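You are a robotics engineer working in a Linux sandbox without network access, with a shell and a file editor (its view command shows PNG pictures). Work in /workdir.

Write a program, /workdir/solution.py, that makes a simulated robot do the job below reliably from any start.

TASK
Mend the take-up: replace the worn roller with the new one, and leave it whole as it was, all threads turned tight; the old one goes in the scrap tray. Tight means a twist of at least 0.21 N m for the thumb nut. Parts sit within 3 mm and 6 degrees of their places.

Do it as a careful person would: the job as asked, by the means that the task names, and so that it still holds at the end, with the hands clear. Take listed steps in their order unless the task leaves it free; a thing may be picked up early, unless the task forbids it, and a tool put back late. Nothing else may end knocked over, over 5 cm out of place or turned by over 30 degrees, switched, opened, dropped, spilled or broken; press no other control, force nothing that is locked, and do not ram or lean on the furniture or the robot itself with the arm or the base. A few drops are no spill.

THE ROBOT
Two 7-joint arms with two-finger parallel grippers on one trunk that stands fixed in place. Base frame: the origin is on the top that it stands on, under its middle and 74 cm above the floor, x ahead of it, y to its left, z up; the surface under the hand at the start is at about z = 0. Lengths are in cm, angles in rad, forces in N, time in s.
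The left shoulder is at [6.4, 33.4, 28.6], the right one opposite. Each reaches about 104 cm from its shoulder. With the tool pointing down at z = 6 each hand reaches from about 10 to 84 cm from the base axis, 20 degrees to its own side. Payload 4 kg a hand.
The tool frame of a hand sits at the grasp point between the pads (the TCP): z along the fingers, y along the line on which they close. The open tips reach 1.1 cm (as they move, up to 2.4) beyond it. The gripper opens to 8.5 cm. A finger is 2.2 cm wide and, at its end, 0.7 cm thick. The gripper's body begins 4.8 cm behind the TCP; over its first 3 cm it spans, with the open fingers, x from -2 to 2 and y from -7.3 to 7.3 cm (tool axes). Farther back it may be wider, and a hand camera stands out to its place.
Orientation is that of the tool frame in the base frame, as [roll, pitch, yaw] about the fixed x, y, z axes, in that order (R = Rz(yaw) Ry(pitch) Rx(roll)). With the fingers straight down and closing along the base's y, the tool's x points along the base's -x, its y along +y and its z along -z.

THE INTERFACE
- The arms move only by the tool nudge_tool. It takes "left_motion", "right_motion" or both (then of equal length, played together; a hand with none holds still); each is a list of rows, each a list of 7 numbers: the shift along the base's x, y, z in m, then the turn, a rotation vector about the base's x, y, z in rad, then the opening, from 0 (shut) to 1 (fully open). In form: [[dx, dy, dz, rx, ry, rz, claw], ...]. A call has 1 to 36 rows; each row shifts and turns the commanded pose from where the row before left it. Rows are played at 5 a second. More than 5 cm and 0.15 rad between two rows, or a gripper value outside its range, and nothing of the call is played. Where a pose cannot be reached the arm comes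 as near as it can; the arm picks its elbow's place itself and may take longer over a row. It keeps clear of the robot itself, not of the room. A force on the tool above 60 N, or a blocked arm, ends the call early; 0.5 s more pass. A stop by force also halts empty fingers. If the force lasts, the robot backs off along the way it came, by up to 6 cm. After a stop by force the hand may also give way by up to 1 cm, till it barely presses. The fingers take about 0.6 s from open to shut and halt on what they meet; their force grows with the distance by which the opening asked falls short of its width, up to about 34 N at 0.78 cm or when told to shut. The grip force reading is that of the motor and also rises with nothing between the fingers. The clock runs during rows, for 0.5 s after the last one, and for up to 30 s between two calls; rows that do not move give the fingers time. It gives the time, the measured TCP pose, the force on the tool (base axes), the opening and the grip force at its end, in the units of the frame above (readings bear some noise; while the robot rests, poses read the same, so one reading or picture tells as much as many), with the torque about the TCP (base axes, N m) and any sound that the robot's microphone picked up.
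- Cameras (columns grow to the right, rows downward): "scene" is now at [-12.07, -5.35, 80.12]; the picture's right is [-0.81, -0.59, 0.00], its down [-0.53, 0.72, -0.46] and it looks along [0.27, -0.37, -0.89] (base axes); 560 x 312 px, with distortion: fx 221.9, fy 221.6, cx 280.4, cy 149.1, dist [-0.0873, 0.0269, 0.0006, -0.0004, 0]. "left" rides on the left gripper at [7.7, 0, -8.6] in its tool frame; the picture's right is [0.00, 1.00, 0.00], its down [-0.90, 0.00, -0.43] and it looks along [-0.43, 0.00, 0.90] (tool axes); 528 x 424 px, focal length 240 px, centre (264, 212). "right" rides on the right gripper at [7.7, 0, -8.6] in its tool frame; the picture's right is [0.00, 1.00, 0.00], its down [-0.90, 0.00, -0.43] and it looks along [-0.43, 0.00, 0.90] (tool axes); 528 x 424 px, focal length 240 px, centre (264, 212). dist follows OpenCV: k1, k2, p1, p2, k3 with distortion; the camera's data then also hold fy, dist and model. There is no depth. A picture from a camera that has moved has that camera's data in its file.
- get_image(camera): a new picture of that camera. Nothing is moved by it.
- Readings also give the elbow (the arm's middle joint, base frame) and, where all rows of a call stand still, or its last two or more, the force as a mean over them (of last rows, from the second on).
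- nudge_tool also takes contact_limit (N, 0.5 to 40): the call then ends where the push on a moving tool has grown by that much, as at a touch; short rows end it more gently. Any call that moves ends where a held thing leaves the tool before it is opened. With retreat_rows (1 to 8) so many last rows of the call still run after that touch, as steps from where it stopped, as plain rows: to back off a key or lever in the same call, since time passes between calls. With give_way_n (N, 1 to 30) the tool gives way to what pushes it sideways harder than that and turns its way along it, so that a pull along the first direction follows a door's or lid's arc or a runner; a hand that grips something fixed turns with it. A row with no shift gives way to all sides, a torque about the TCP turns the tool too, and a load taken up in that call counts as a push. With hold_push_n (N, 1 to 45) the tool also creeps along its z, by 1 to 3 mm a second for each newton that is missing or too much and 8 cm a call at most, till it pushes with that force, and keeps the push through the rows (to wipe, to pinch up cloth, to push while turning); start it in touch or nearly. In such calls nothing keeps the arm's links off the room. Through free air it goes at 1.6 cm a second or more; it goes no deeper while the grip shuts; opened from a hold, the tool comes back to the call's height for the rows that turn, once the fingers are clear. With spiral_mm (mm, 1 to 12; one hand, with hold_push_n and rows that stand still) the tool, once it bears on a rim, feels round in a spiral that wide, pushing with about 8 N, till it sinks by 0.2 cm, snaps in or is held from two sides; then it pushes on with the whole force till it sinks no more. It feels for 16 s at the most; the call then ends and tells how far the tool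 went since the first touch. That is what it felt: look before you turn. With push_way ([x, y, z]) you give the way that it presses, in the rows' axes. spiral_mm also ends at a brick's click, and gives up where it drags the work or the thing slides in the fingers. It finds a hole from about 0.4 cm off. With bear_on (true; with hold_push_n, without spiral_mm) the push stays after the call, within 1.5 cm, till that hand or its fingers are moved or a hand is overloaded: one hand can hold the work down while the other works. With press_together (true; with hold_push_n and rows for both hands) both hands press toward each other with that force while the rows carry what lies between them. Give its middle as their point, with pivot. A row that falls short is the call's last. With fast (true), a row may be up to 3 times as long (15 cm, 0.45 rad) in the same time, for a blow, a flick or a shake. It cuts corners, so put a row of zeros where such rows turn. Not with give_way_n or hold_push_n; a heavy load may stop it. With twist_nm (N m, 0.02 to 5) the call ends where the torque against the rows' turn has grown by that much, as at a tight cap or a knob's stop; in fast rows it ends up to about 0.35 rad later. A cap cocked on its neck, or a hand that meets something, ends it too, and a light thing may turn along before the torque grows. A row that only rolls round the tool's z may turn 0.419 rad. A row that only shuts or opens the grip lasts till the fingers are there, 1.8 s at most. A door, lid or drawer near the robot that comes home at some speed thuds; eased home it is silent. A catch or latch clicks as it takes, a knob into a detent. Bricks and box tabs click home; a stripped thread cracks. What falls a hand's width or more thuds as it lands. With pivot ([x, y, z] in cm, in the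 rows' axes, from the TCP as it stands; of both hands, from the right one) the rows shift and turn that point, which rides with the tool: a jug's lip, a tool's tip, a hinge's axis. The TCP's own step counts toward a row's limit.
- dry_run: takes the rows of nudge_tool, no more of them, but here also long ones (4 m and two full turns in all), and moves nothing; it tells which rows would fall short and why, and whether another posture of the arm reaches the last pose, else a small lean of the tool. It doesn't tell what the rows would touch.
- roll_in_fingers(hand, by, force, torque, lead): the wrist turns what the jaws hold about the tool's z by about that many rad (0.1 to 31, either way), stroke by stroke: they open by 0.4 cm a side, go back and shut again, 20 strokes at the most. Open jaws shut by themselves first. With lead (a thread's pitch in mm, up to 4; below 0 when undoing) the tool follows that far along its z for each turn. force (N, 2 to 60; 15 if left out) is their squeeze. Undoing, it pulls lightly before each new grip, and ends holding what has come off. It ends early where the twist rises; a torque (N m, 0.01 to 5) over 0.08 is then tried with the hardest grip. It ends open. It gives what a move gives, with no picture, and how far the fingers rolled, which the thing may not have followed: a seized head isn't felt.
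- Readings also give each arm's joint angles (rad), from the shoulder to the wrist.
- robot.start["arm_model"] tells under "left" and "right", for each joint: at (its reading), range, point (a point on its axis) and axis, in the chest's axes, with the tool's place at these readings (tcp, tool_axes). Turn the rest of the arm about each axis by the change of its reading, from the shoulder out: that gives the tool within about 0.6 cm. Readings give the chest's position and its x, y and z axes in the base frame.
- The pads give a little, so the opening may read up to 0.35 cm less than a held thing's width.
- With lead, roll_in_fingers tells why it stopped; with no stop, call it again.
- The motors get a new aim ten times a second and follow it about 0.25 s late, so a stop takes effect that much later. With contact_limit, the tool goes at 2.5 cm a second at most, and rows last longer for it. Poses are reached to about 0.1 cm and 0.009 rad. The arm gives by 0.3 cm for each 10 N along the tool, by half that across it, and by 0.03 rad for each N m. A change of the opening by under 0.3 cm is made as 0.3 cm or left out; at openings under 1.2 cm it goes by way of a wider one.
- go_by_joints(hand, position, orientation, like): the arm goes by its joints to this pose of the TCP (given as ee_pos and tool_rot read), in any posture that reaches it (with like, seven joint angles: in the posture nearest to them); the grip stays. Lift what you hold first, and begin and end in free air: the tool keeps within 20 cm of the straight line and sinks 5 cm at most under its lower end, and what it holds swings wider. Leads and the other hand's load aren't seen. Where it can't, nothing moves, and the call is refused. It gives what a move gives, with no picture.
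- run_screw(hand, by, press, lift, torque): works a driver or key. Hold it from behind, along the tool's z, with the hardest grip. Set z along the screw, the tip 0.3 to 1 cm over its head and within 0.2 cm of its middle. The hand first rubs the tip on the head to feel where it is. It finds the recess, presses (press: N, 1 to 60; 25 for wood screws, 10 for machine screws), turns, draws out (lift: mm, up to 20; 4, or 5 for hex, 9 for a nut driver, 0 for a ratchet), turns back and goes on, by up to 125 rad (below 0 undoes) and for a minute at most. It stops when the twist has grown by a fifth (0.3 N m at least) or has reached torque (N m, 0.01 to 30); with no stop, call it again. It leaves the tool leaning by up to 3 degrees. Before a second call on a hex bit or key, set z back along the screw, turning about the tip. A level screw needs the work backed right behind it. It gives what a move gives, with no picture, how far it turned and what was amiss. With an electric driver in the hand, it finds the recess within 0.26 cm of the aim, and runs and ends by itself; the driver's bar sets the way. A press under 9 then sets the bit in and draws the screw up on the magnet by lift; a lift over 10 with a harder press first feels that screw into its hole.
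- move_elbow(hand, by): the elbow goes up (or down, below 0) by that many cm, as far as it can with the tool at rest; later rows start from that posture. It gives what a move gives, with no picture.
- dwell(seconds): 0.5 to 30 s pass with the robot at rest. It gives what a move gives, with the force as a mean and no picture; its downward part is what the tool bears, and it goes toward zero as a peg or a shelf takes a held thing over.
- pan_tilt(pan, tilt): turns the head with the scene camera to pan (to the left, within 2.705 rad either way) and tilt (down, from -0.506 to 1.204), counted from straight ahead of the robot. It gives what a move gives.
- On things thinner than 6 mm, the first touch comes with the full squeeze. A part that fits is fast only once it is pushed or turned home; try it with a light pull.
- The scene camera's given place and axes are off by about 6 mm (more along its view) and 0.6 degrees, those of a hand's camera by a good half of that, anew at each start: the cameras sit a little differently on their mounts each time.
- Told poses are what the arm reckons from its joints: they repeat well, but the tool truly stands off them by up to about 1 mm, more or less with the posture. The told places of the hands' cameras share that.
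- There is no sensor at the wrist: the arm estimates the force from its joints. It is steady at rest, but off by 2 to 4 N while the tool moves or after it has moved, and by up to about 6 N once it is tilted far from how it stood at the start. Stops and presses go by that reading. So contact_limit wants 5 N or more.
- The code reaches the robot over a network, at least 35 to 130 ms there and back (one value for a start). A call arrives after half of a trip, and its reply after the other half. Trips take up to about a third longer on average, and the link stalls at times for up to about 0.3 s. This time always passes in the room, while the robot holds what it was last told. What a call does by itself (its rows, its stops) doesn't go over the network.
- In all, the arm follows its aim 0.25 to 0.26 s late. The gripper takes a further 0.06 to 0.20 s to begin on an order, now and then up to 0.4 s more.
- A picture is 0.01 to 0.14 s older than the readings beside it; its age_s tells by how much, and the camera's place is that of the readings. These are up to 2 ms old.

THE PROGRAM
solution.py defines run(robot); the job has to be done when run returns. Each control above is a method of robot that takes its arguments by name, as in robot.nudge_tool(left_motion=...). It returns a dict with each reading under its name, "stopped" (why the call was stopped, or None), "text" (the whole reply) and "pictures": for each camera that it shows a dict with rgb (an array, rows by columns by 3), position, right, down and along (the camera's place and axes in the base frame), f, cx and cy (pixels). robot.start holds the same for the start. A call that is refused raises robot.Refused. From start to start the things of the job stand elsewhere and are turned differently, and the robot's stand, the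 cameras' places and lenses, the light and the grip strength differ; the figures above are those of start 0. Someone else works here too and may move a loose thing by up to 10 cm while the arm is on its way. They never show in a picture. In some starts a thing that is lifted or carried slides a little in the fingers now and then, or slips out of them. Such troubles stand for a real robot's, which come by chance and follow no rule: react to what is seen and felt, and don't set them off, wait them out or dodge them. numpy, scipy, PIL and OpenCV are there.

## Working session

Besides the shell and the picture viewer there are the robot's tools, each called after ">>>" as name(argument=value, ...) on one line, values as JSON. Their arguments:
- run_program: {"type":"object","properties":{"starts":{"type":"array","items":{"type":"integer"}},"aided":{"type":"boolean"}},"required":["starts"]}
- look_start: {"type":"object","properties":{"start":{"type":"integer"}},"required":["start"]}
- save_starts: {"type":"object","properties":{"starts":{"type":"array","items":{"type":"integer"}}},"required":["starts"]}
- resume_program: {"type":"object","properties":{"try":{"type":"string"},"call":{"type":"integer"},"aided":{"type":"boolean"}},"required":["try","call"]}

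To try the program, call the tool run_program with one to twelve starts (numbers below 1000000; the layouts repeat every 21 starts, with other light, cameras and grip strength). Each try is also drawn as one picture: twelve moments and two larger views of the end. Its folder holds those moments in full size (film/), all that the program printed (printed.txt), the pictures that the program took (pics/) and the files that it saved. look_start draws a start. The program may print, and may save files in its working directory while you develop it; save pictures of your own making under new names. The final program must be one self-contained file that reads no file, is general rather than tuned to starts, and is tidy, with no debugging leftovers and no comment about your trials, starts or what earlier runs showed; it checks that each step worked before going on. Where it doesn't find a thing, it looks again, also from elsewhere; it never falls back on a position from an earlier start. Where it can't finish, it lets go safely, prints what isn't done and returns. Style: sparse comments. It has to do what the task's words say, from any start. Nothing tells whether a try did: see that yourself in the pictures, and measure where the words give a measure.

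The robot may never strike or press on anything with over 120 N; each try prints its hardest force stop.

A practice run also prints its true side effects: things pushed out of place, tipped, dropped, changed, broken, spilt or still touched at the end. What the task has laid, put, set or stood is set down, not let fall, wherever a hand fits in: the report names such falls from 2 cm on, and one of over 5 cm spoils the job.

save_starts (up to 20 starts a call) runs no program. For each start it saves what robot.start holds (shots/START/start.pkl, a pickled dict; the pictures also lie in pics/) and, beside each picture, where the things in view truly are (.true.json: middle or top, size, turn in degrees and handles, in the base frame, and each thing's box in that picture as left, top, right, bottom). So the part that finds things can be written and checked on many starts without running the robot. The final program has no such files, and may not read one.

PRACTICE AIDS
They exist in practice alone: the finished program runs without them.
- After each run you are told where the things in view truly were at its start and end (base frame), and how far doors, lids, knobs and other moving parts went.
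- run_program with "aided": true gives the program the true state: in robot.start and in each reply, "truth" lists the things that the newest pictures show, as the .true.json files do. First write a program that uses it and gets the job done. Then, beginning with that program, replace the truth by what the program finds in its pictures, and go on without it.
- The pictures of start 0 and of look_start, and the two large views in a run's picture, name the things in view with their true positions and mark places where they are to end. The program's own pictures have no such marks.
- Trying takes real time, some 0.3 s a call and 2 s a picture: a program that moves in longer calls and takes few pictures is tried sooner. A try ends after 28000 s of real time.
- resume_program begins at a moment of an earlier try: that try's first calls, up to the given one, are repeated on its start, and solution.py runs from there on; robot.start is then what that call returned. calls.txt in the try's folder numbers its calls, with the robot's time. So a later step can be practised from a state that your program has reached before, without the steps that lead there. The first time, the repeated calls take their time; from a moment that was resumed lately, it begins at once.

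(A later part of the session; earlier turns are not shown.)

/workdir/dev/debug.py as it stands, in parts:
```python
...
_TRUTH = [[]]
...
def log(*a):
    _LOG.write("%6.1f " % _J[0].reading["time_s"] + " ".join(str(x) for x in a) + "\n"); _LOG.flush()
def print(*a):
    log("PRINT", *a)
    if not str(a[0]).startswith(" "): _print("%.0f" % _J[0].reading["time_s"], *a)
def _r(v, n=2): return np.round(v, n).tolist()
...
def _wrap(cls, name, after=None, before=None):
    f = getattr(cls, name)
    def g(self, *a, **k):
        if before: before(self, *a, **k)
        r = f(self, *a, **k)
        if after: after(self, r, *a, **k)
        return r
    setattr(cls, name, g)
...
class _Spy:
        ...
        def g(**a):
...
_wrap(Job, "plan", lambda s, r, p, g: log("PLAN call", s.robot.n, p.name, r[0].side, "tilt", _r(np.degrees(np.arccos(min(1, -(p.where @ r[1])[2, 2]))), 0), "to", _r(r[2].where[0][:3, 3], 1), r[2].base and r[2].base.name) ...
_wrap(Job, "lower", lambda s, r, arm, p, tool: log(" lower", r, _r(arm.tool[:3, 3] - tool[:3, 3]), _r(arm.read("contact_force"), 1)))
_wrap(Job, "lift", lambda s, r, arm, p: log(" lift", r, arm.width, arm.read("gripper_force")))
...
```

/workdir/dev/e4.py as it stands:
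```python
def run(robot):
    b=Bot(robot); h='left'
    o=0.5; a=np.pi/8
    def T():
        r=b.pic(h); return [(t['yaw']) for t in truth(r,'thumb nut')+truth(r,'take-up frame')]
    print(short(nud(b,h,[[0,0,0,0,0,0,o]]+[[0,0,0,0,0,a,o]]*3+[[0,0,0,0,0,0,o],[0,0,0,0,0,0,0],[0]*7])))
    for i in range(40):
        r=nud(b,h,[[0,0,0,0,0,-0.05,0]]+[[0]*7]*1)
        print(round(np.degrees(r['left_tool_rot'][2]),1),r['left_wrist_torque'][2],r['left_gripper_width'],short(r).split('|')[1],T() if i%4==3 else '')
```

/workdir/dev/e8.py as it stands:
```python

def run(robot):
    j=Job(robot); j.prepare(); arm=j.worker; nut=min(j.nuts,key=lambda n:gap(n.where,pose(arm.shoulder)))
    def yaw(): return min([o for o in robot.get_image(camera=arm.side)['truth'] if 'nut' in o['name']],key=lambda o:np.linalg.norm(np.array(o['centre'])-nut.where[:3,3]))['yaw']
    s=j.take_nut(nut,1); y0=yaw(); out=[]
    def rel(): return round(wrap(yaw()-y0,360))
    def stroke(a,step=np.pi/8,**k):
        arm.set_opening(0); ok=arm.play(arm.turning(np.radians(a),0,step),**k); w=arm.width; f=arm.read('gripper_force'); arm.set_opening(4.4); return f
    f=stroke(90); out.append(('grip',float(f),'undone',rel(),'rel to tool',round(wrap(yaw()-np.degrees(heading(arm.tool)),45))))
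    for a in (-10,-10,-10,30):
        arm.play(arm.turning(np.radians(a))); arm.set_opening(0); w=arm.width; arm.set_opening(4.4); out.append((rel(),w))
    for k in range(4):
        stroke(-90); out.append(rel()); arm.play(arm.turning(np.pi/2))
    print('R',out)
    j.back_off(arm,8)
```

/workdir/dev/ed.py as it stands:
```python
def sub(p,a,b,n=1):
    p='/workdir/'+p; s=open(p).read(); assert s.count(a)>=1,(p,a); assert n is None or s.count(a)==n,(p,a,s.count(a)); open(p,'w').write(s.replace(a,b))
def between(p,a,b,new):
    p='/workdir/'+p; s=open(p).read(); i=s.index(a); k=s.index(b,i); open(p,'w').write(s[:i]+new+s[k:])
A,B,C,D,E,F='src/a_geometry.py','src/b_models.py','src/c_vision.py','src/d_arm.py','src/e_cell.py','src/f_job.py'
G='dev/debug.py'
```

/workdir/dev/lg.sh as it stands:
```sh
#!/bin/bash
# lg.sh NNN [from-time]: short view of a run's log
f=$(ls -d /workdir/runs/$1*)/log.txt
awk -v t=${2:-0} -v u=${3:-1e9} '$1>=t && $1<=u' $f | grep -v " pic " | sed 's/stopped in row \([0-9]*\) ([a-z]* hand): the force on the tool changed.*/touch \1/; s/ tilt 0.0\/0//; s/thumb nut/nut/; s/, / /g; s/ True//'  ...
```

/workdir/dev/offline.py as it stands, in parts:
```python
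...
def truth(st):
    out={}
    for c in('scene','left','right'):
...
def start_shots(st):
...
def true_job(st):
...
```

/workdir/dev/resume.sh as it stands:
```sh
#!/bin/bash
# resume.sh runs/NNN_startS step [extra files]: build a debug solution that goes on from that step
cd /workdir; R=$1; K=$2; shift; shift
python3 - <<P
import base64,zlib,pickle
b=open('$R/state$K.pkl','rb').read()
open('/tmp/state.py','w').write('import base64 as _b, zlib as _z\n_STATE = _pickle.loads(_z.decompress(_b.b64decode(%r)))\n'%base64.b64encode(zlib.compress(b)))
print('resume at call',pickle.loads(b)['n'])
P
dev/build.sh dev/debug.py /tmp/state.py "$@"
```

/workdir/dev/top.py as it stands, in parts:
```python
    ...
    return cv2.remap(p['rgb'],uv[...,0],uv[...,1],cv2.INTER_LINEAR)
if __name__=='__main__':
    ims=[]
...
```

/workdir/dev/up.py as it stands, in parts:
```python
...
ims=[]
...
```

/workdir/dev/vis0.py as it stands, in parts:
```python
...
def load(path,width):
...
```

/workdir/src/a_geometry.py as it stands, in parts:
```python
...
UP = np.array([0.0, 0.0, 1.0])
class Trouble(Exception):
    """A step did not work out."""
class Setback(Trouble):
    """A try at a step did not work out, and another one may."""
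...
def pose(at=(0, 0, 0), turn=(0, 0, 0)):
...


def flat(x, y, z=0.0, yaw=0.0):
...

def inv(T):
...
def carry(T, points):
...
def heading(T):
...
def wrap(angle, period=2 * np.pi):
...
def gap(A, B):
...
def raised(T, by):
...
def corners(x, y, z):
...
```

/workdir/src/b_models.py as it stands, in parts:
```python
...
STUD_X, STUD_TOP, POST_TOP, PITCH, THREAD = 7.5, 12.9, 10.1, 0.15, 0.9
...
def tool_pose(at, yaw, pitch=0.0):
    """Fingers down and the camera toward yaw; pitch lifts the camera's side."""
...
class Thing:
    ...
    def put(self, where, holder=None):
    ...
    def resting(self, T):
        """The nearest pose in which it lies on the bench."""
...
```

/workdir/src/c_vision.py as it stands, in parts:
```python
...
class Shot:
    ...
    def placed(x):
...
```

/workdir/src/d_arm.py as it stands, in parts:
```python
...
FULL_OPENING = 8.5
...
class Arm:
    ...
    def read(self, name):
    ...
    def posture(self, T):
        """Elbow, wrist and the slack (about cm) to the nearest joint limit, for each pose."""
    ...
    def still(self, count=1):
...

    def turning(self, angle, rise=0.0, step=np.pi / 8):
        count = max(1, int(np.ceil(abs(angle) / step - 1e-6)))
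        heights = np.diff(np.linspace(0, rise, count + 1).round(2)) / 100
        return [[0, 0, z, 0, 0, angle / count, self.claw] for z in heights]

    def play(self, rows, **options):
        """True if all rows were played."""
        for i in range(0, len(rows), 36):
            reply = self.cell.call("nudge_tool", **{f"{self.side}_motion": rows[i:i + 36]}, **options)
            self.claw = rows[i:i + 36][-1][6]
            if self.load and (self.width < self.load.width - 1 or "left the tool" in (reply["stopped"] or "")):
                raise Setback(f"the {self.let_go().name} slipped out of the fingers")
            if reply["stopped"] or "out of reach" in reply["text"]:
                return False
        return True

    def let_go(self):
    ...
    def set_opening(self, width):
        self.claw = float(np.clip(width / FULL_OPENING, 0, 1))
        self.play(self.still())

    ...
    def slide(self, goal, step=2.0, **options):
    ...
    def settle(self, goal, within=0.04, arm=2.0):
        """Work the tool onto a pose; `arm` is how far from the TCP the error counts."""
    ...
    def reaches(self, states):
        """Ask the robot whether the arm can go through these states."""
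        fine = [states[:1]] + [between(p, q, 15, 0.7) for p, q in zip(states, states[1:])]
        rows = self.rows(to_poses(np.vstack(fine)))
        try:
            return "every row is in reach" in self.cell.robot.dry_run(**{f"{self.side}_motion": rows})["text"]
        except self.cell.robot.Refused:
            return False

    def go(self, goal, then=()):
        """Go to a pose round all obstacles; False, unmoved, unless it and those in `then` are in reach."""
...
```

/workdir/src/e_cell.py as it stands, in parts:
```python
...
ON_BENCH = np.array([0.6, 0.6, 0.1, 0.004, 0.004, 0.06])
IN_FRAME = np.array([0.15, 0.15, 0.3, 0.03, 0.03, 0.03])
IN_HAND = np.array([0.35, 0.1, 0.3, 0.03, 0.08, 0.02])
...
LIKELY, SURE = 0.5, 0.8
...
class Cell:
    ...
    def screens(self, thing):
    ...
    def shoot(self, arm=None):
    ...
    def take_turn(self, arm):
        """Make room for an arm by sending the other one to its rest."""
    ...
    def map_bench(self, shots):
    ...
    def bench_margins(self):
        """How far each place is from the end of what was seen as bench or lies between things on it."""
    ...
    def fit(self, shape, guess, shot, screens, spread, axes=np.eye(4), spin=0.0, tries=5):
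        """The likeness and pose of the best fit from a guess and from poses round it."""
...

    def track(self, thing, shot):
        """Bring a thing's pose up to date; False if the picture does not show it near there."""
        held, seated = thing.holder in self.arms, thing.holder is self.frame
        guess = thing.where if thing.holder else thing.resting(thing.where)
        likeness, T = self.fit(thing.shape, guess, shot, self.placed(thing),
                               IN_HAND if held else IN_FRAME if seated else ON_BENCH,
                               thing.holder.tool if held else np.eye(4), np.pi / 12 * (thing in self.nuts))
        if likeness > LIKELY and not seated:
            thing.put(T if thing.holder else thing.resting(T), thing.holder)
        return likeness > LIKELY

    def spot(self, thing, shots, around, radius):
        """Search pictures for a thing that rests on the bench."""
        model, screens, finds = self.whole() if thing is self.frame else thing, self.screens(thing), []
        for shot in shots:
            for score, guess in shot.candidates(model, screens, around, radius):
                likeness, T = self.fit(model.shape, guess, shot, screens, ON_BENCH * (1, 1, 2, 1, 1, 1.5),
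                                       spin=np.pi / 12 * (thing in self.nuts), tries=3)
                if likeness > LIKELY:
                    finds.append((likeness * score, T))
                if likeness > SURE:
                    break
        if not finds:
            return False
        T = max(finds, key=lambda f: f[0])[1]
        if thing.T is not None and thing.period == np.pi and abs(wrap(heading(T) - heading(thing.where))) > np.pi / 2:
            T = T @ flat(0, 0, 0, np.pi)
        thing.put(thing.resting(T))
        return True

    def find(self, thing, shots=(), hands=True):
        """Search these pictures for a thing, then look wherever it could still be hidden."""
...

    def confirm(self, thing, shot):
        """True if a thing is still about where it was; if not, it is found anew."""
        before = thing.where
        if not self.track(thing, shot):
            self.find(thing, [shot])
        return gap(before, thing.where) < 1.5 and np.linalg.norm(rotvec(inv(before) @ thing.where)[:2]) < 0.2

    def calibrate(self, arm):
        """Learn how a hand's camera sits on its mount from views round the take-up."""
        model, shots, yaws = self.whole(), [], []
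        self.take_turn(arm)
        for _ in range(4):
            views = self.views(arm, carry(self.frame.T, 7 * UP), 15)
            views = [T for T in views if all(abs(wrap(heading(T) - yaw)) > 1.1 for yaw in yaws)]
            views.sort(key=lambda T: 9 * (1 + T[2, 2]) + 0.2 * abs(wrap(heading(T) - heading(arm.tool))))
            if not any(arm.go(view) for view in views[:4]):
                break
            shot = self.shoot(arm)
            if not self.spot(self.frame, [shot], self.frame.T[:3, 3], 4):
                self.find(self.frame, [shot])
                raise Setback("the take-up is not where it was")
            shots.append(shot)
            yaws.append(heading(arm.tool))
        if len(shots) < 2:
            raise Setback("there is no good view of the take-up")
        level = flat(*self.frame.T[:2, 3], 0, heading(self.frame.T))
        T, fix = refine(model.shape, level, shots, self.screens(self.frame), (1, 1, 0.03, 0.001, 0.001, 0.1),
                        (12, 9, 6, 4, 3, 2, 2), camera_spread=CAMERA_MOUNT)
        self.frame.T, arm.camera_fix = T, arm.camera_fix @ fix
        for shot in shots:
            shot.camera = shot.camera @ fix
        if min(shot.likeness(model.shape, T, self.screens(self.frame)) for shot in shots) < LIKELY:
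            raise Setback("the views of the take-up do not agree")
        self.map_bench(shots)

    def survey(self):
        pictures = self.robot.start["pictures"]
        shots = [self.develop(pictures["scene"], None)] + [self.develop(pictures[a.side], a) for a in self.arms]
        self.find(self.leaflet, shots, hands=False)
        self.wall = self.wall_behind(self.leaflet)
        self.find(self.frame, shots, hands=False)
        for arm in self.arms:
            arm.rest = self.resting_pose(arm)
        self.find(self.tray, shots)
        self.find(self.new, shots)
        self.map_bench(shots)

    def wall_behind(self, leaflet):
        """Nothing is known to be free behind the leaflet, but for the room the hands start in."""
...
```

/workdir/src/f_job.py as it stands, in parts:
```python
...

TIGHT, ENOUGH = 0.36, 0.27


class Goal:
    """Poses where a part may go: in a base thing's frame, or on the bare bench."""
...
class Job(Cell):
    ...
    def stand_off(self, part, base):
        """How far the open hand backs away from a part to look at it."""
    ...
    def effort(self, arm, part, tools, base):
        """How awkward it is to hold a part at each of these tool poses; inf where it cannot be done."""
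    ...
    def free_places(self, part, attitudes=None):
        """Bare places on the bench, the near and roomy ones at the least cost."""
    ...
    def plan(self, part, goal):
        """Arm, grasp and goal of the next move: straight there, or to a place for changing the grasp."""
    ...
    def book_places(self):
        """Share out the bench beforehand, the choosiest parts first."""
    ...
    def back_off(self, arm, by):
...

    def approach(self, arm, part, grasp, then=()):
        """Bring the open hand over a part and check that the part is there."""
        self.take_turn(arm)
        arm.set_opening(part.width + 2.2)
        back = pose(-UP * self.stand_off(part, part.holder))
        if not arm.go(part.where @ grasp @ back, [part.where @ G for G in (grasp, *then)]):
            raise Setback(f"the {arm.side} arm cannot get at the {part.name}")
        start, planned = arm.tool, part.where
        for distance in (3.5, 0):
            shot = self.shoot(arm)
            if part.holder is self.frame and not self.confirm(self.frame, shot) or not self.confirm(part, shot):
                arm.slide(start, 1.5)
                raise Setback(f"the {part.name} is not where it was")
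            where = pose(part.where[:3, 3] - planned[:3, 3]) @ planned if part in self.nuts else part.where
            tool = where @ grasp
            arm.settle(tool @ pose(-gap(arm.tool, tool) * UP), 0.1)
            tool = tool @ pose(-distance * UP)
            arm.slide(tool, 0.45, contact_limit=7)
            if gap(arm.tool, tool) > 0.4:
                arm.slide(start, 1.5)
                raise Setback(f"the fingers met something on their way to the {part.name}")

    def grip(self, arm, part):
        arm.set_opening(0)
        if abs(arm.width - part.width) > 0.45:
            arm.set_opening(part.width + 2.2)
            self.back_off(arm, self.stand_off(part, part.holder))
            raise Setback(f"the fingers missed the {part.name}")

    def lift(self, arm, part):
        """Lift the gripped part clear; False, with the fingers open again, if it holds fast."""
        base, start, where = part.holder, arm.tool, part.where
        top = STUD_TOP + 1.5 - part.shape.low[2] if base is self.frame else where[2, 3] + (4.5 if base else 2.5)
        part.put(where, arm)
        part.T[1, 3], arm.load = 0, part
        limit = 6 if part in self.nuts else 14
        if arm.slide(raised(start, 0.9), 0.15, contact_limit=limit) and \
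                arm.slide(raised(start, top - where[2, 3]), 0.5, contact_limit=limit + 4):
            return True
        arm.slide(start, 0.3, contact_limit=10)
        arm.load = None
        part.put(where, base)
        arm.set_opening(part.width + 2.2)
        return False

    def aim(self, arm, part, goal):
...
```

```bash
cd /workdir && export OMP_NUM_THREADS=1 OPENBLAS_NUM_THREADS=1 && python3 - <<'E'
exec(open('/workdir/dev/offline.py').read())
print([round(np.degrees(wrap(heading(truth(s)['new roller'])-heading(truth(s)['take-up frame'])))) for s in range(21)])
E
python3 - <<'EE'
exec(open('/workdir/dev/ed.py').read())
between(F,"    def approach(","def run(robot)",'''    def approach(self, arm, part, grasp, then=()):
        """Bring the open fingers round a part, checking on the way that the part is there."""
        self.take_turn(arm)
        arm.set_opening(part.width + 2.2)
        back = pose(-UP * self.stand_off(part, part.holder))
        if not arm.go(part.where @ grasp @ back, [part.where @ G for G in (grasp, *then)]):
            raise Setback(f"the {arm.side} arm cannot get at the {part.name}")
        start, planned = arm.tool, part.where
        for distance in (3.5, 0):
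            shot = self.shoot(arm)
            if not all(self.still_there(thing, shot) for thing in (part.holder, part) if thing):
                arm.slide(start, 1.5)
                raise Setback(f"the {part.name} is not where it was")
            where = pose(part.where[:3, 3] - planned[:3, 3]) @ planned if part in self.nuts else part.where
            tool = where @ grasp
            arm.settle(tool @ pose(-gap(arm.tool, tool) * UP), 0.1)
            tool = tool @ pose(-distance * UP)
            arm.slide(tool, 0.45, contact_limit=7)
            if gap(arm.tool, tool) > 0.4:
                arm.slide(start, 1.5)
                raise Setback(f"the fingers met something on their way to the {part.name}")

    def grip(self, arm, part, then=()):
        arm.play(arm.closing(0) + list(then))
        if abs(arm.width - part.width) > 0.45:
            raise Setback(f"the fingers missed the {part.name}")

    def clear_height(self, part, base):
        """The height of a part's middle at which it is free of what it rests in."""
        return (STUD_TOP + 1.5 if base is self.frame else 5.0 if base else 2.5) - part.shape.low[2]

    def lift(self, arm, part):
        """Lift the gripped part clear; False, with the part left in its place, if it holds fast."""
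        base, start, where = part.holder, arm.tool, part.where
        part.put(where, arm)
        part.T[1, 3], arm.load = 0, part
        limit = 6 if part in self.nuts else 14
        top = raised(start, max(self.clear_height(part, base) - where[2, 3], 2))
        if arm.slide(raised(start, 0.9), 0.15, contact_limit=limit) and arm.slide(top, 0.5, contact_limit=limit + 4):
            return True
        arm.slide(start, 0.3, contact_limit=10)
        arm.let_go().put(where, base)
        return False

    def aim(self, arm, part, goal):
        """Look at the held part and at what it goes into; returns the tool pose that puts it there."""
        shot = self.shoot(arm)
        if not self.track(part, shot):
            likeness, T = self.fit(part.shape, part.where, shot, self.placed(part), 3 * IN_HAND, arm.tool, tries=20)
            if likeness > LIKELY:
                part.put(T, arm)
        if goal.base and not (self.track(goal.base, shot) or self.spot(goal.base, [shot], goal.base.T[:3, 3], 14)):
            raise Setback(f"the {goal.base.name} is not where it was")
        tool = goal.where[0] @ inv(part.T)
        if part in self.nuts:
            spin = heading(arm.tool) - heading(tool)
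            tool = pose(goal.where[0][:3, 3], spin * UP) @ pose(-goal.where[0][:3, 3]) @ tool
        return tool

    def set_down(self, arm, part, goal):
        """Carry the held part to its goal, lower it there until it rests and let go."""
        seated, height = goal.base is self.frame, goal.where[0][2, 3]
        tool = goal.where[0] @ inv(part.T)
        for _ in range(3):
            if not arm.go(raised(tool, max(self.clear_height(part, goal.base) - height, 2)), [tool]):
                raise Setback(f"the {arm.side} arm cannot bring the {part.name} to its place")
            tool, before = self.aim(arm, part, goal), tool
            if gap(tool, before) < 1.5:
                break
        if goal.base and self.effort(arm, part, tool[None], goal.base)[0] == np.inf:
            raise Setback(f"the {part.name} sits badly in the fingers")
        over = part.entry + 0.5 - height if seated else 0.8
        for attempt in range(8 if seated else 1):
            arm.slide(raised(tool, over), 1.0, contact_limit=10)
            if seated:
                tool = self.aim(arm, part, goal)
                tool[:2, 3] += 0.05 * np.sqrt(attempt) * np.array([np.cos(2.4 * attempt), np.sin(2.4 * attempt)])
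                arm.settle(raised(tool, over))
            if self.lower(arm, part, tool):
                return self.release(arm, part, goal)
        arm.slide(raised(arm.tool, 3), 1.0)
        raise Setback(f"the {part.name} did not go down into its place")

    def lower(self, arm, part, tool):
        """Lower until the part bears; True if it got as far as it should."""
        for limit in (6, 9):
            left = arm.tool[2, 3] - tool[2, 3]
            rows = np.r_[[-0.4] * int(max(left - 0.4, 0) / 0.4), [-0.12] * 10]
            if limit == 6 and left > 2:
                rows = np.r_[[-0.2] * 8, rows[4:]]
            arm.play([[0, 0, z / 100, 0, 0, 0, arm.claw] for z in rows], contact_limit=limit)
            if arm.tool[2, 3] - tool[2, 3] < 0.3:
                return True
        return False

    def release(self, arm, part, goal):
        """Open, back away and check that the part stays."""
        arm.let_go().put(goal.where[0] if goal.base is self.frame else part.where, goal.base)
        arm.set_opening(part.width + 1.6)
        self.back_off(arm, self.stand_off(part, goal.base))
        shot = self.shoot(arm)
        if not all(self.still_there(thing, shot) for thing in (goal.base, part) if thing):
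            raise Setback(f"the {part.name} did not stay where it was put")

    def put_aside(self, arm):
        part = arm.load
        for _ in range(4):
            places = self.free_places(part, part.attitudes)
            cost = places.costs + self.effort(arm, part, places.poses @ inv(part.T), None)
            if cost.min(initial=np.inf) == np.inf:
                break
            try:
                return self.set_down(arm, part, Goal(places.poses[cost.argmin()]))
            except Setback:
                if not arm.load:
                    raise
        raise Trouble(f"there is no place to put the {part.name}")

    def recover(self, part):
        """After a setback: empty the hands, and make sure where the part and its holder are."""
        for arm in self.arms:
            if arm.load:
                return self.put_aside(arm)
            if gap(arm.tool, part.where) < 7.5:
                arm.set_opening(max(part.width + 2.2, arm.width))
                self.back_off(arm, self.stand_off(part, part.holder))
        shot = self.shoot(min(self.arms, key=lambda a: gap(a.tool, part.where)))
        if part.holder and not self.track(part.holder, shot):
            self.find(part.holder, [shot])
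        if not (self.track(part, shot) or self.fell_back(part, shot)):
            self.find(part, [shot])

    def fell_back(self, part, shot):
        """True if a part that slipped over the take-up has dropped into its place there."""
        where, holder = part.where, part.holder
        for T in self.in_frame(part).where[:1] if gap(where, self.frame.T) < 22 else []:
            part.put(T, self.frame)
            if self.track(part, shot):
                return True
        part.put(where, holder)
        return False

    def move(self, part, target):
        """Bring a part to the goal that `target` gives, by way of the bench if need be."""
        for _ in range(4):
            goal = target(part)
            if part.holder is goal.base:
                return
            arm, grasp, stop = self.plan(part, goal)
            self.approach(arm, part, grasp)
            self.grip(arm, part)
            if not self.lift(arm, part):
                raise Setback(f"the {part.name} is stuck")
            self.set_down(arm, part, stop)
        raise Trouble(f"the {part.name} could not be brought to its place")

    def in_tray(self, part):
        poses = [flat(x, 0, 0.4, yaw) @ part.attitudes[0] for x in (0, -1.5, 1.5) for yaw in (0, np.pi)]
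        return Goal(poses, self.tray, [abs(T[0, 3]) for T in poses])

    def in_frame(self, part):
        if part in self.nuts:
            return Goal([raised(part.seat, THREAD) @ flat(0, 0, 0, a) for a in np.arange(12) * np.pi / 6], self.frame)
        return Goal([part.seat, part.seat @ flat(0, 0, 0, np.pi)], self.frame, (0, 8))

    # ---- turning the nuts

    def take_nut(self, nut, sense):
        """Put the open fingers round a nut on its stud; returns the stroke that they can turn it by.

        A stroke is a whole number of the nut's lobes and a half, so that it shows if the nut follows.
        """
        arm, step = self.worker, nut.period / 6
        grasps = np.array([inv(nut.where) @ tool_pose(nut.where[:3, 3] + 1.7 * UP, i * step) for i in range(48)])
        cost = self.effort(arm, nut, nut.where @ grasps, self.frame)
        for count in (21, 15, 9, 3):
            worst = np.max([np.roll(cost, -sense * i) for i in range(count + 1)], 0)
            if worst.min() < (3 if count > 9 else np.inf):
                first, *then = grasps[(worst.argmin() + sense * np.arange(0, count + 1, 3)) % 48]
                self.approach(arm, nut, first, then)
                return sense * count * step
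        raise Trouble(f"there is no room to turn the {nut.name}")

    def turn_nut(self, nut, stroke):
        """One stroke with the fingers shut, following the thread."""
        out = nut.T[2, 3] - nut.seat[2, 3]
        rise = float(np.clip(out + PITCH * stroke / (2 * np.pi), 0, THREAD) - out)
        self.grip(self.worker, nut, self.worker.turning(stroke, rise, claw=0))
        nut.T = raised(nut.T, rise)
        return out + rise

    def swing_back(self, nut, stroke):
        arm = self.worker
        opening = arm.closing(nut.width + 1.2)
        arm.play(opening + arm.turning(-stroke, claw=opening[0][6]))

    def take_off(self, nut):
        if nut.holder is not self.frame:
            return
        stroke = self.take_nut(nut, 1)
        for _ in range(int(2 * np.pi * (THREAD / PITCH + 2) / stroke)):
            if self.turn_nut(nut, stroke) > THREAD - 0.001 and self.lift(self.worker, nut):
                return self.put_aside(self.worker)
            self.swing_back(nut, stroke)
        raise Setback(f"the {nut.name} does not come off")

    def screw_on(self, nut):
        """Turn a nut down until it stands still under the hardest grip for two strokes on end."""
        self.move(nut, self.in_frame)
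        arm, stroke, yaws = self.worker, self.take_nut(nut, -1), []
        for _ in range(int(2 * np.pi * (THREAD / PITCH + 3) / -stroke)):
            out = self.turn_nut(nut, stroke)
            self.swing_back(nut, stroke)
            if out < 0.001:
                likeness, T = self.match(nut, self.shoot(arm))
                yaws = yaws + [heading(T)] if likeness > LIKELY else []
                if len(yaws) > 2 and np.abs(wrap(np.diff(yaws[-3:]), nut.period)).max() < 0.15:
                    return self.back_off(arm, 8)
        raise Setback(f"the {nut.name} does not get tight")

    # ---- from start to end

    def persist(self, action, part):
        """Do a step, and after each setback take stock and go on with it."""
        for attempt in range(10):
            try:
                if attempt:
                    self.recover(part)
                action(part)
                part.booked = None
                return
            except Setback as setback:
                print(f"Trying again: {setback}.")
        raise Trouble(f"too much went wrong with the {part.name}")

    def prepare(self):
        self.survey()
        self.worker = max(self.arms, key=lambda arm: np.linalg.norm((arm.shoulder - self.frame.T[:3, 3])[:2]))
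        for _ in range(3):
            if self.calibrate(self.worker):
                return self.book_places()
        raise Trouble("there is no clear view of the take-up")

    def steps(self):
        def to(target):
            return lambda part: self.move(part, target)

        yield "find the things", self.prepare
        for text, action, parts in [("take off the {}", self.take_off, self.nuts),
                                    ("take out the {}", to(self.free_places), [self.bar, self.steel]),
                                    ("put the {} in the scrap tray", to(self.in_tray), [self.worn]),
                                    ("put in the {}", to(self.in_frame), [self.new, self.steel, self.bar]),
                                    ("screw the {} on tight", self.screw_on, self.nuts)]:
            for part in parts:
                yield text.format(part.name), functools.partial(self.persist, action, part)

    def stand_down(self):
        for arm in self.arms:
            if arm.load:
                self.put_aside(arm)
            arm.go(arm.rest)


''')
sub(F,"TIGHT, ENOUGH = 0.36, 0.27\n\n\n","")
between(D,"    def turning(","    def play(",'''    def closing(self, width):
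        return [[0.0] * 6 + [float(np.clip(width / FULL_OPENING, 0, 1))]]

    def turning(self, angle, rise=0.0, claw=0.0):
        count = int(np.ceil(abs(angle) / 0.4))
        heights = np.diff(np.linspace(0, rise, count + 1).round(2)) / 100
        return [[0, 0, z, 0, 0, angle / count, claw] for z in heights]

''')
sub(D,"""        self.claw = float(np.clip(width / FULL_OPENING, 0, 1))
        self.play(self.still())""","""        self.play(self.closing(width))""")
between(E,"    def track(","    def spot(",'''    def match(self, thing, shot):
        """The likeness and pose of a thing near where it is thought to be."""
        held, seated = thing.holder in self.arms, thing.holder is self.frame
        guess = thing.where if thing.holder else thing.resting(thing.where)
        return self.fit(thing.shape, guess, shot, self.placed(thing),
                        IN_HAND if held else IN_FRAME if seated else ON_BENCH,
                        thing.holder.tool if held else np.eye(4), np.pi / 12 * (thing in self.nuts))

    def track(self, thing, shot):
        """Bring a thing's pose up to date; False if the picture does not show it near there."""
        likeness, T = self.match(thing, shot)
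        if thing.holder is self.frame:
            return likeness > LIKELY and gap(T, thing.where) < 0.6
        if likeness > LIKELY:
            thing.put(T if thing.holder else thing.resting(T), thing.holder)
        return likeness > LIKELY

''')
between(E,"    def confirm(","    def calibrate(",'''    def still_there(self, thing, shot):
        before = thing.where
        return self.track(thing, shot) and gap(before, thing.where) < 1.5

''')
sub(E,'''                raise Setback("the take-up is not where it was")
''','''                return False
''')
sub(E,'''            raise Setback("there is no good view of the take-up")
''','''            return False
''')
sub(E,'''        if min(shot.likeness(model.shape, T, self.screens(self.frame)) for shot in shots) < LIKELY:
            raise Setback("the views of the take-up do not agree")
        self.map_bench(shots)
''','''        self.map_bench(shots)
        return min(shot.likeness(model.shape, T, self.screens(self.frame)) for shot in shots) > LIKELY
''')
sub(E,'''from views round the take-up."""''','''from views round the take-up; True if they agree."""''')
sub(E,'''        self.find(self.new, shots)
''','''        self.find(self.new, shots)
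        if abs(wrap(heading(self.new.T) - heading(self.frame.T))) > np.pi / 2:
            self.new.T = self.new.T @ flat(0, 0, 0, np.pi)
''')
sub(G,'''_wrap(Job, "lower"''','''_wrap(Cell, "match", lambda s, r, t, shot: log(" yaw", "L%.2f" % r[0], round(np.degrees(wrap(heading(r[1]) - heading(s.frame.T), np.pi / 4))), "z", _r(r[1][2, 3]), [(o["yaw"], o["centre"][2]) for o in _TRUTH[0] if o["name"] == "thumb nut" and np.linalg.norm(o["centre"] - r[1][:3, 3]) < 3]) if __import__("sys")._getframe(2).f_code.co_name == "screw_on" else None)
_wrap(Job, "lower"''')
EE
python3 - <<'E'
import pickle; print(pickle.load(open('/workdir/runs/023_start0/state9.pkl','rb'))['n'])
E
dev/resume.sh runs/023_start0 9
```

```text
[-18, 7, -28, -20, -16, 45, -9, 38, -37, 2, 69, 23, -30, 24, -11, -16, 9, -30, 10, -3, -19]
548
resume at call 548
```

>>> resume_program(try="runs/023_start0", call=548, aided=true)

```text
start 0: the program ran to its end; ended at 1202 s after 193 calls; force stops 0; side effects: none; picture: runs/027_start0/film.png
truly, at the start (base frame, cm): take-up frame middle [11.8, -16.6, 6.5], turned -62.0 degrees; new roller middle [35.6, -47.1, 2.1], turned -80.0 degrees; steel roller middle [11.8, -16.6, 7.9], turned -62.0 degrees; bridge bar middle [11.8, -16.6, 10.7], turned -62.0 degrees; thumb nut middle [8.3, -10.0, 12.4], turned -62.0 degrees; thumb nut middle [15.2, -23.3, 12.4], turned -62.0 degrees; worn roller middle [11.8, -16.6, 3.7], turned -62.0 degrees; scrap tray top [47.2, -39.0, 0.4], turned -45.0 degrees; take-up leaflet middle [46.7, -7.3, 13.3], turned -41.0 degrees; scrap tray middle [47.2, -39.0, 1.4], turned -45.0 degrees
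truly, at the end (base frame, cm): take-up frame middle [11.8, -16.7, 6.5], turned -63.0 degrees; new roller middle [11.8, -16.7, 3.7], turned -63.0 degrees; steel roller middle [11.7, -16.7, 7.9], turned -63.0 degrees; bridge bar middle [11.8, -16.6, 10.7], turned -63.0 degrees; thumb nut middle [8.4, -10.0, 12.4], turned -36.0 degrees; thumb nut middle [15.2, -23.4, 12.4], turned -95.0 degrees; worn roller middle [46.9, -38.9, 2.5], turned 135.0 degrees; scrap tray top [47.2, -39.0, 0.4], turned -45.0 degrees; take-up leaflet middle [46.7, -7.3, 13.3], turned -41.0 degrees; scrap tray middle [47.2, -39.0, 1.4], turned -45.0 degrees
1197 The take-up is mended.
```

```bash
cd /workdir; dev/lg.sh 027
```

```text
 821.9 STEP 9 screw the first nut on tight call 548
 821.9 PLAN call 548 first nut left tilt 0.0 to [15.3 -23.2 13.3] take-up
 827.0  track first nut L0.91 at [18.0 0.1 1.1] err [0.08 0.07 0.0] yaw 0.6 
 831.0  track first nut L0.87 at [18.0 0.0 1.1] err [0.12 0.04 -0.0] yaw 0.1 
 838.4  lift 3.21 34.1
 850.2  track first nut L0.81 at [15.3 -23.2 15.5] err [0.09 0.11 -0.05] yaw 0.4 tilt 1.3/1 rel [0.04 -0.05 1.77 -0.0 0.0 -0.0]
 850.2  track take-up L0.72 at [11.8 -16.6 0.0] err [0.04 0.08 0.0] yaw 0.3 
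 853.0  track first nut L0.81 at [15.3 -23.3 14.6] err [0.13 0.13 0.0] yaw 0.5 tilt 1.1/2 rel [0.11 -0.04 1.71 -0.0 0.0 -0.0]
 853.0  track take-up L0.71 at [11.9 -16.6 0.0] err [0.06 0.1 0.0] yaw 0.2 
 854.6 call 569 touch 10
 857.1  lower [0.11 0.03 -0.13] [2.5 2.5 2.3]
 861.0  track take-up L0.78 at [11.9 -16.6 0.0] err [0.09 0.11 0.0] yaw 0.4 
 861.0  track first nut L0.85 at [15.3 -23.3 13.3] err [0.14 0.15 0.1] yaw 0.4 rel [-7.5 -0.0 13.3 0.0 0.0 -0.0]
 867.8  track take-up L0.79 at [11.9 -16.6 0.0] err [0.12 0.07 0.0] yaw 0.4 
 867.8  track first nut L0.89 at [15.4 -23.3 13.3] err [0.17 0.11 0.1] yaw 0.4 rel [-7.5 -0.0 13.3 0.0 0.0 -0.0]
 873.3  track take-up L0.73 at [11.9 -16.6 0.0] err [0.08 0.12 0.0] yaw 0.3 
 873.3  track first nut L0.90 at [15.3 -23.2 13.3] err [0.12 0.15 0.1] yaw 0.3 rel [-7.5 -0.0 13.3 0.0 0.0 -0.0]
 876.1 NUT call 583 stroke -68.0
1011.9  yaw L0.92 -14 z 12.49 [(-77.0 12.4)]
1017.6  yaw L0.84 15 z 12.42 [(-94.0 12.4)]
1023.5  yaw L0.88 15 z 12.47 [(-94.0 12.4)]
1029.0  yaw L0.88 14 z 12.44 [(-95.0 12.4)]
1031.9 STEP 10 screw the second nut on tight call 662
1031.9 PLAN call 662 second nut left tilt 0.0 to [8.4 -9.9 13.3] take-up
1038.6  track second nut L0.85 at [18.1 7.9 1.1] err [0.08 0.02 0.0] yaw 0.1 
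1043.8  track second nut L0.87 at [18.1 7.9 1.1] err [0.1 -0.02 0.0] yaw 0.1 
1050.8  lift 3.16 33.7
1059.9  track second nut L0.72 at [8.5 -10.0 15.4] err [0.05 0.04 -0.09] yaw 0.7 tilt 1.5/0 rel [-0.05 0.04 2.27 -0.0 0.0 -0.0]
1059.9  track take-up L0.87 at [11.9 -16.8 0.0] err [0.08 -0.08 0.0] yaw 0.1 
1062.4  track second nut L0.76 at [8.5 -10.1 14.5] err [0.05 -0.03 -0.08] yaw 0.5 tilt 0.4/2 rel [-0.06 0.04 2.27 -0.0 0.0 -0.0]
1062.4  track take-up L0.87 at [11.9 -16.8 0.0] err [0.08 -0.08 0.0] yaw 0.2 
1062.4 call 683 touch 9
1065.2  lower [-0.08 0.1 -0.25] [1.7 1.2 2.0]
1069.2  track take-up L0.86 at [11.9 -16.8 0.0] err [0.11 -0.07 0.0] yaw 0.2 
1069.2  track second nut L0.81 at [8.5 -10.1 13.3] err [0.19 -0.1 0.2] yaw 0.2 rel [7.5 0.0 13.3 0.0 0.0 1.05]
1081.2  track take-up L0.79 at [11.8 -16.6 0.0] err [0.04 0.06 0.0] yaw 0.0 
1081.2  track second nut L0.74 at [8.4 -10.0 13.3] err [0.14 0.04 0.2] yaw 0.0 rel [7.5 0.0 13.3 0.0 0.0 1.05]
1086.7  track take-up L0.75 at [11.8 -16.6 0.0] err [0.05 0.08 0.0] yaw 0.1 
1086.7  track second nut L0.82 at [8.4 -9.9 13.3] err [0.13 0.05 0.2] yaw 0.1 rel [7.5 0.0 13.3 0.0 0.0 1.05]
1089.4 NUT call 698 stroke -158.0
1180.1  yaw L0.78 -16 z 12.44 [(-35.0 12.4)]
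1187.6  yaw L0.79 -17 z 12.3 [(-36.0 12.4)]
1194.8  yaw L0.80 -17 z 12.47 [(-36.0 12.4)]
1197.0 PRINT The take-up is mended.
```

View /workdir/runs/027_start0/film.png

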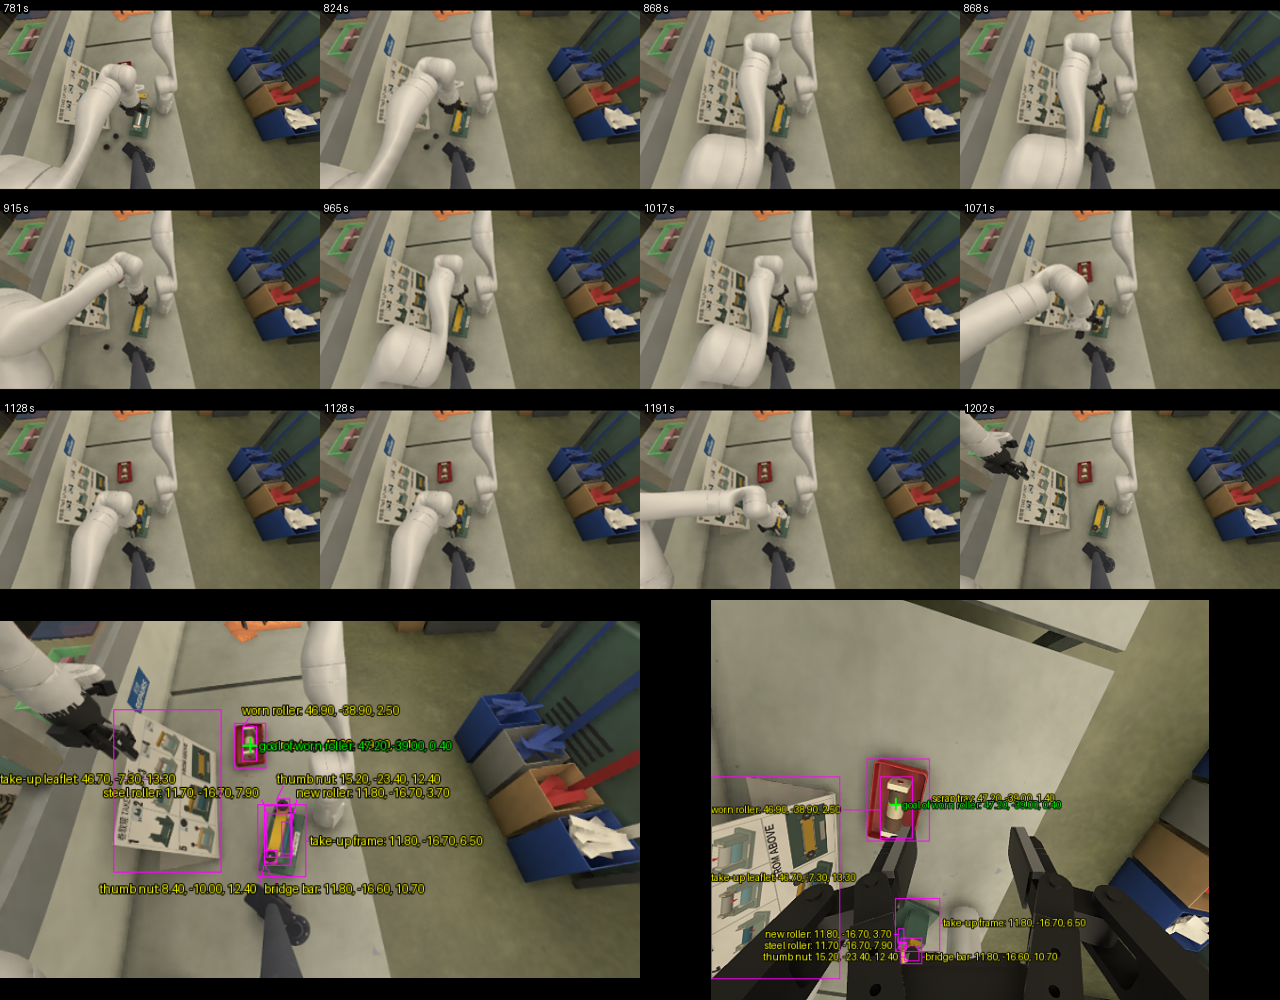

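```bash
cd /workdir && cat > dev/t_plan.py <<'E'
exec(open('/workdir/dev/offline.py').read())
import builtins
def simulate(st,tweak=None,draw_to=None):
    t0=time.time(); j=true_job(st); R=j.robot; j.reading=dict(j.reading); out=[]
    j.map_bench(start_shots(st).values())
    if tweak: tweak(j)
    def nudge_tool(**k):
        for arm in j.arms:
            rows=k.get(arm.side+'_motion')
            if rows is None: continue
            T=arm.tool
            for r in rows: T[:3,3]+=np.array(r[:3])*100; T[:3,:3]=pose(turn=r[3:6])[:3,:3]@T[:3,:3]
            w=rows[-1][6]*8.5
            if w==0: w=min(j.parts,key=lambda p:gap(p.where,T)).width
            j.reading.update({arm.side+'_ee_pos':T[:3,3],arm.side+'_tool_rot':Rotation.from_matrix(T[:3,:3]).as_euler('xyz'),arm.side+'_gripper_width':w,arm.side+'_elbow':arm.posture(T[None])[0][0],'stopped':None,'text':''})
        return j.reading
    R.nudge_tool=nudge_tool; R.dry_run=lambda **k:{'text':'every row is in reach'}; R.Refused=ValueError
    j.shoot=lambda arm=None:None; j.match=lambda t,s:(1.0,t.where); j.lower=lambda arm,p,tool:arm.slide(tool)
    im=np.full((440,400,3),255,np.uint8); px=lambda P:np.c_[(50-P[:,1])*3.5,(75-P[:,0])*3.5].astype(np.int32)
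    m=j.bench_margins(); im[cv2.remap(m,*np.float32(np.meshgrid(np.arange(400),np.arange(440))[::-1]*np.array(-1/3.5)+np.array([75+80,50+80])[:,None,None]),cv2.INTER_NEAREST)>0]=(200,230,200)
    def draw(sh,T,col): cv2.polylines(im,[cv2.convexHull(px(carry(T,sh.corners[carry(T,sh.corners)[:,2]<15])))],True,col,1)
    for sh,T in j.fixtures+j.placed(*j.parts[1:]): draw(sh,T,(0,0,0))
    tilt=lambda T:round(np.degrees(np.arccos(min(1,-T[2,2]))))
    lift,release,take=j.lift,j.release,j.take_nut
    def lift2(arm,p): out.append(f'{p.name[:3]}{arm.side[0].upper()}{tilt(arm.tool)}'); return lift(arm,p)
    def release2(arm,p,g):
        out[-1]+=f'/{tilt(arm.tool)}'; release(arm,p,g)
        if g.base is not j.frame: draw(p.shape,p.where,{'wor':(0,80,160),'new':(255,0,0),'bri':(0,200,220),'ste':(120,120,120)}.get(p.name[:3],(255,0,255)))
    def take2(n,s): r=take(n,s); out.append('%d'%np.degrees(r)); return r
    j.lift,j.release,j.take_nut=lift2,release2,take2
    globals()['print']=lambda *a:out.append('['+a[0][14:]+']')
    try:
        j.take_turn(j.worker); j.book_places(); out.append(''.join('B' if p.booked is not None else '-' for p in j.parts[1:]))
        for name,f in list(j.steps())[1:]: f()
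        j.stand_down()
    except Trouble as e: out.append('FAIL '+str(e))
    cv2.putText(im,str(st),(5,20),0,0.7,(0,0,255),2); cv2.imwrite(f'/tmp/plan{st}.png',im[:400]); builtins.print(st,*out,'%.0fs'%(time.time()-t0),flush=True)
    globals()['print']=builtins.print
    return j
if __name__=='__main__':
    for st in map(int,sys.argv[1:]): simulate(st)
E
cat > dev/par.sh <<'E'
#!/bin/bash
# par.sh script args...: the args split over two processes
export OMP_NUM_THREADS=1 OPENBLAS_NUM_THREADS=1; s=$1; shift; a=(); b=(); i=0
for x in "$@"; do if (( i++ % 2 )); then b+=($x); else a+=($x); fi; done
python3 $s "${a[@]}" > /tmp/pa.txt 2>&1 & python3 $s "${b[@]}" > /tmp/pb.txt 2>&1; wait; cat /tmp/pa.txt /tmp/pb.txt | sort -s -n -k1,1
E
chmod +x dev/par.sh; time dev/par.sh dev/t_plan.py $(seq 0 20)
```

```text
0 BBBBB 157 firL0/0 67 secL0/0 briL0/0 steL0/0 worL0/0 worR0/0 newR0/0 newL0/0 steL0/0 briL0/0 firL0/0 -157 secL0/0 -67 24s
1 BBBBB 157 firL0/0 67 secL0/0 briL0/0 steL0/0 worL0/0 worR8/8 newL14 [the left arm cannot bring the new roller to its place.]/14 newL14/14 steL0/0 briL0/0 firL0/0 -157 secL0/0 -67 23s
2 BBBBB 67 firL0/0 157 secL0/0 briL0/0 steL0/0 worL0/0 worR0/0 newR25/25 [the right arm cannot get out of the way.] [the right arm cannot get out of the way.] [the right arm cannot get out of the way.] [the right arm cannot get out of the way.] [the right arm cannot get out of the way.] [the right arm cannot get out of the way.] [the right arm cannot get out of the way.] [the right arm cannot get out of the way.] [the right arm cannot get out of the way.] [the right arm cannot get out of the way.] FAIL too much went wrong with the new roller 21s
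3 BBBBB 157 firL0/0 157 secL0/0 briL0/0 steL0/0 worL0/0 worR0/0 newR0/0 newL0/0 steL0/0 briL0/0 firL0/0 -157 secL0/0 -157 11s
4 BBBBB 157 firL0/0 157 secL0/0 briL0/0 steL0/0 worL0/0 worR0/0 newR0/0 newL0/0 steL0/0 briL0/0 firL0/0 -157 secL0/0 -157 13s
5 BBBBB 157 firL0/0 67 secL0/0 briL0/0 steL0/0 worL0/0 worR0/0 newR0/0 newL0/0 steL0/0 briL0/0 firL0/0 -157 secL0/0 -67 11s
6 BBBBB 157 firL0/0 67 secL0/0 briL0/0 steL0/0 worL0/0 worR0/0 newL14 [the left arm cannot bring the new roller to its place.]/14 newL0/0 steL0/0 briL0/0 firL0/0 -157 secL0/0 -67 13s
7 BBBBB 157 firL0/0 67 secL0 FAIL there is no place to put the second thumb nut 26s
8 BBBBB 157 firR0/0 157 secR0/0 briR0/0 steR8/8 worR12/12 newL0/0 newL0/0 newL0/0 newL0/0 FAIL the new roller could not be brought to its place 11s
9 BBBBB 157 firL0/0 157 secL0/0 briL0/0 steL0/0 worL0/0 worR0/0 newR8/8 newL0/0 steL0/0 briL0/0 firL0/0 -157 secL0/0 -157 14s
10 BBBBB 157 firL0/0 67 secL0/0 briL0/0 steL0/0 worL0/0 worR0/0 newL0 [the left arm cannot bring the new roller to its place.]/0 newL0 [the left arm cannot bring the new roller to its place.]/0 newL0 [the left arm cannot bring the new roller to its place.]/0 newL8/8 newL8/8 newL8/8 newL8/8 FAIL the new roller could not be brought to its place 13s
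11 BBBBB 157 firL0/0 157 secL0/0 [the left arm cannot get at the bridge bar.] briL0/0 steL0/0 worL0/0 worR0/0 newL24/24 steL0/0 briL0/0 firL0/0 -157 [the left arm cannot get at the second thumb nut.] [the left arm cannot get at the second thumb nut.] [the left arm cannot get at the second thumb nut.] [the left arm cannot get at the second thumb nut.] [the left arm cannot get at the second thumb nut.] [the left arm cannot get at the second thumb nut.] [the left arm cannot get at the second thumb nut.] [the left arm cannot get at the second thumb nut.] [the left arm cannot get at the second thumb nut.] [the left arm cannot get at the second thumb nut.] FAIL too much went wrong with the second thumb nut 97s
12 BBBBB 157 firL0/0 157 secL0/0 briL0/0 steL0/0 worL0/0 worR0/0 newR8/8 newL0/0 steL0/0 briL0/0 firL0/0 -157 secL0/0 -157 18s
13 BBBBB 157 firL0/0 157 secL0/0 briL0/0 steL0/0 worL0/0 worR8/8 newL24/24 steL0/0 briL0/0 firL0/0 -157 secL0/0 -157 7s
14 BB-BB 157 firL0/0 157 secL0/0 FAIL no arm can take the bridge bar where it has to go 3s
15 BBBBB 157 firL0/0 67 secL0/0 briL0/0 steL0/0 worL0/0 worR0/0 newR8/8 newL0/0 steL0/0 briL0/0 firL0/0 -157 secL0/0 -67 19s
16 BBBB- 157 firL0/0 157 secL0 FAIL there is no place to put the second thumb nut 3s
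17 BBBBB 157 firL0/0 67 secL0/0 briL0/0 steL0/0 worL0/0 worR0/0 newR16/16 newL0/0 steL0/0 briL0/0 firL0/0 -157 secL0/0 -67 14s
18 BBBBB 157 firL0/0 157 secL0/0 briL0/0 steL0/0 worL0/0 worR0/0 newL12/12 steL0/0 briL0/0 firL0/0 -157 secL0/0 -157 25s
19 BBBBB 67 firR0/0 157 secR0/0 briR0/0 steR0/0 worR12/12 newR14/14 steR0/0 briR0/0 firR0/0 -67 secR0/0 -157 10s
20 BBBBB 157 firL0/0 157 secL0/0 briL0/0 steL0/0 worL0/0 worR0/0 newL14 [the left arm cannot bring the new roller to its place.]/14 newL14/14 steL0/0 briL0/0 firL0/0 -157 secL0/0 -157 11s
real	3m52.097s
user	6m22.018s
sys	0m1.747s
```

```bash
cd /workdir && python3 dev/up.py /tmp/m.png 1 c4 /tmp/plan{7,14,16,2,11,1,8,10}.png
```

```text
(no output)
```

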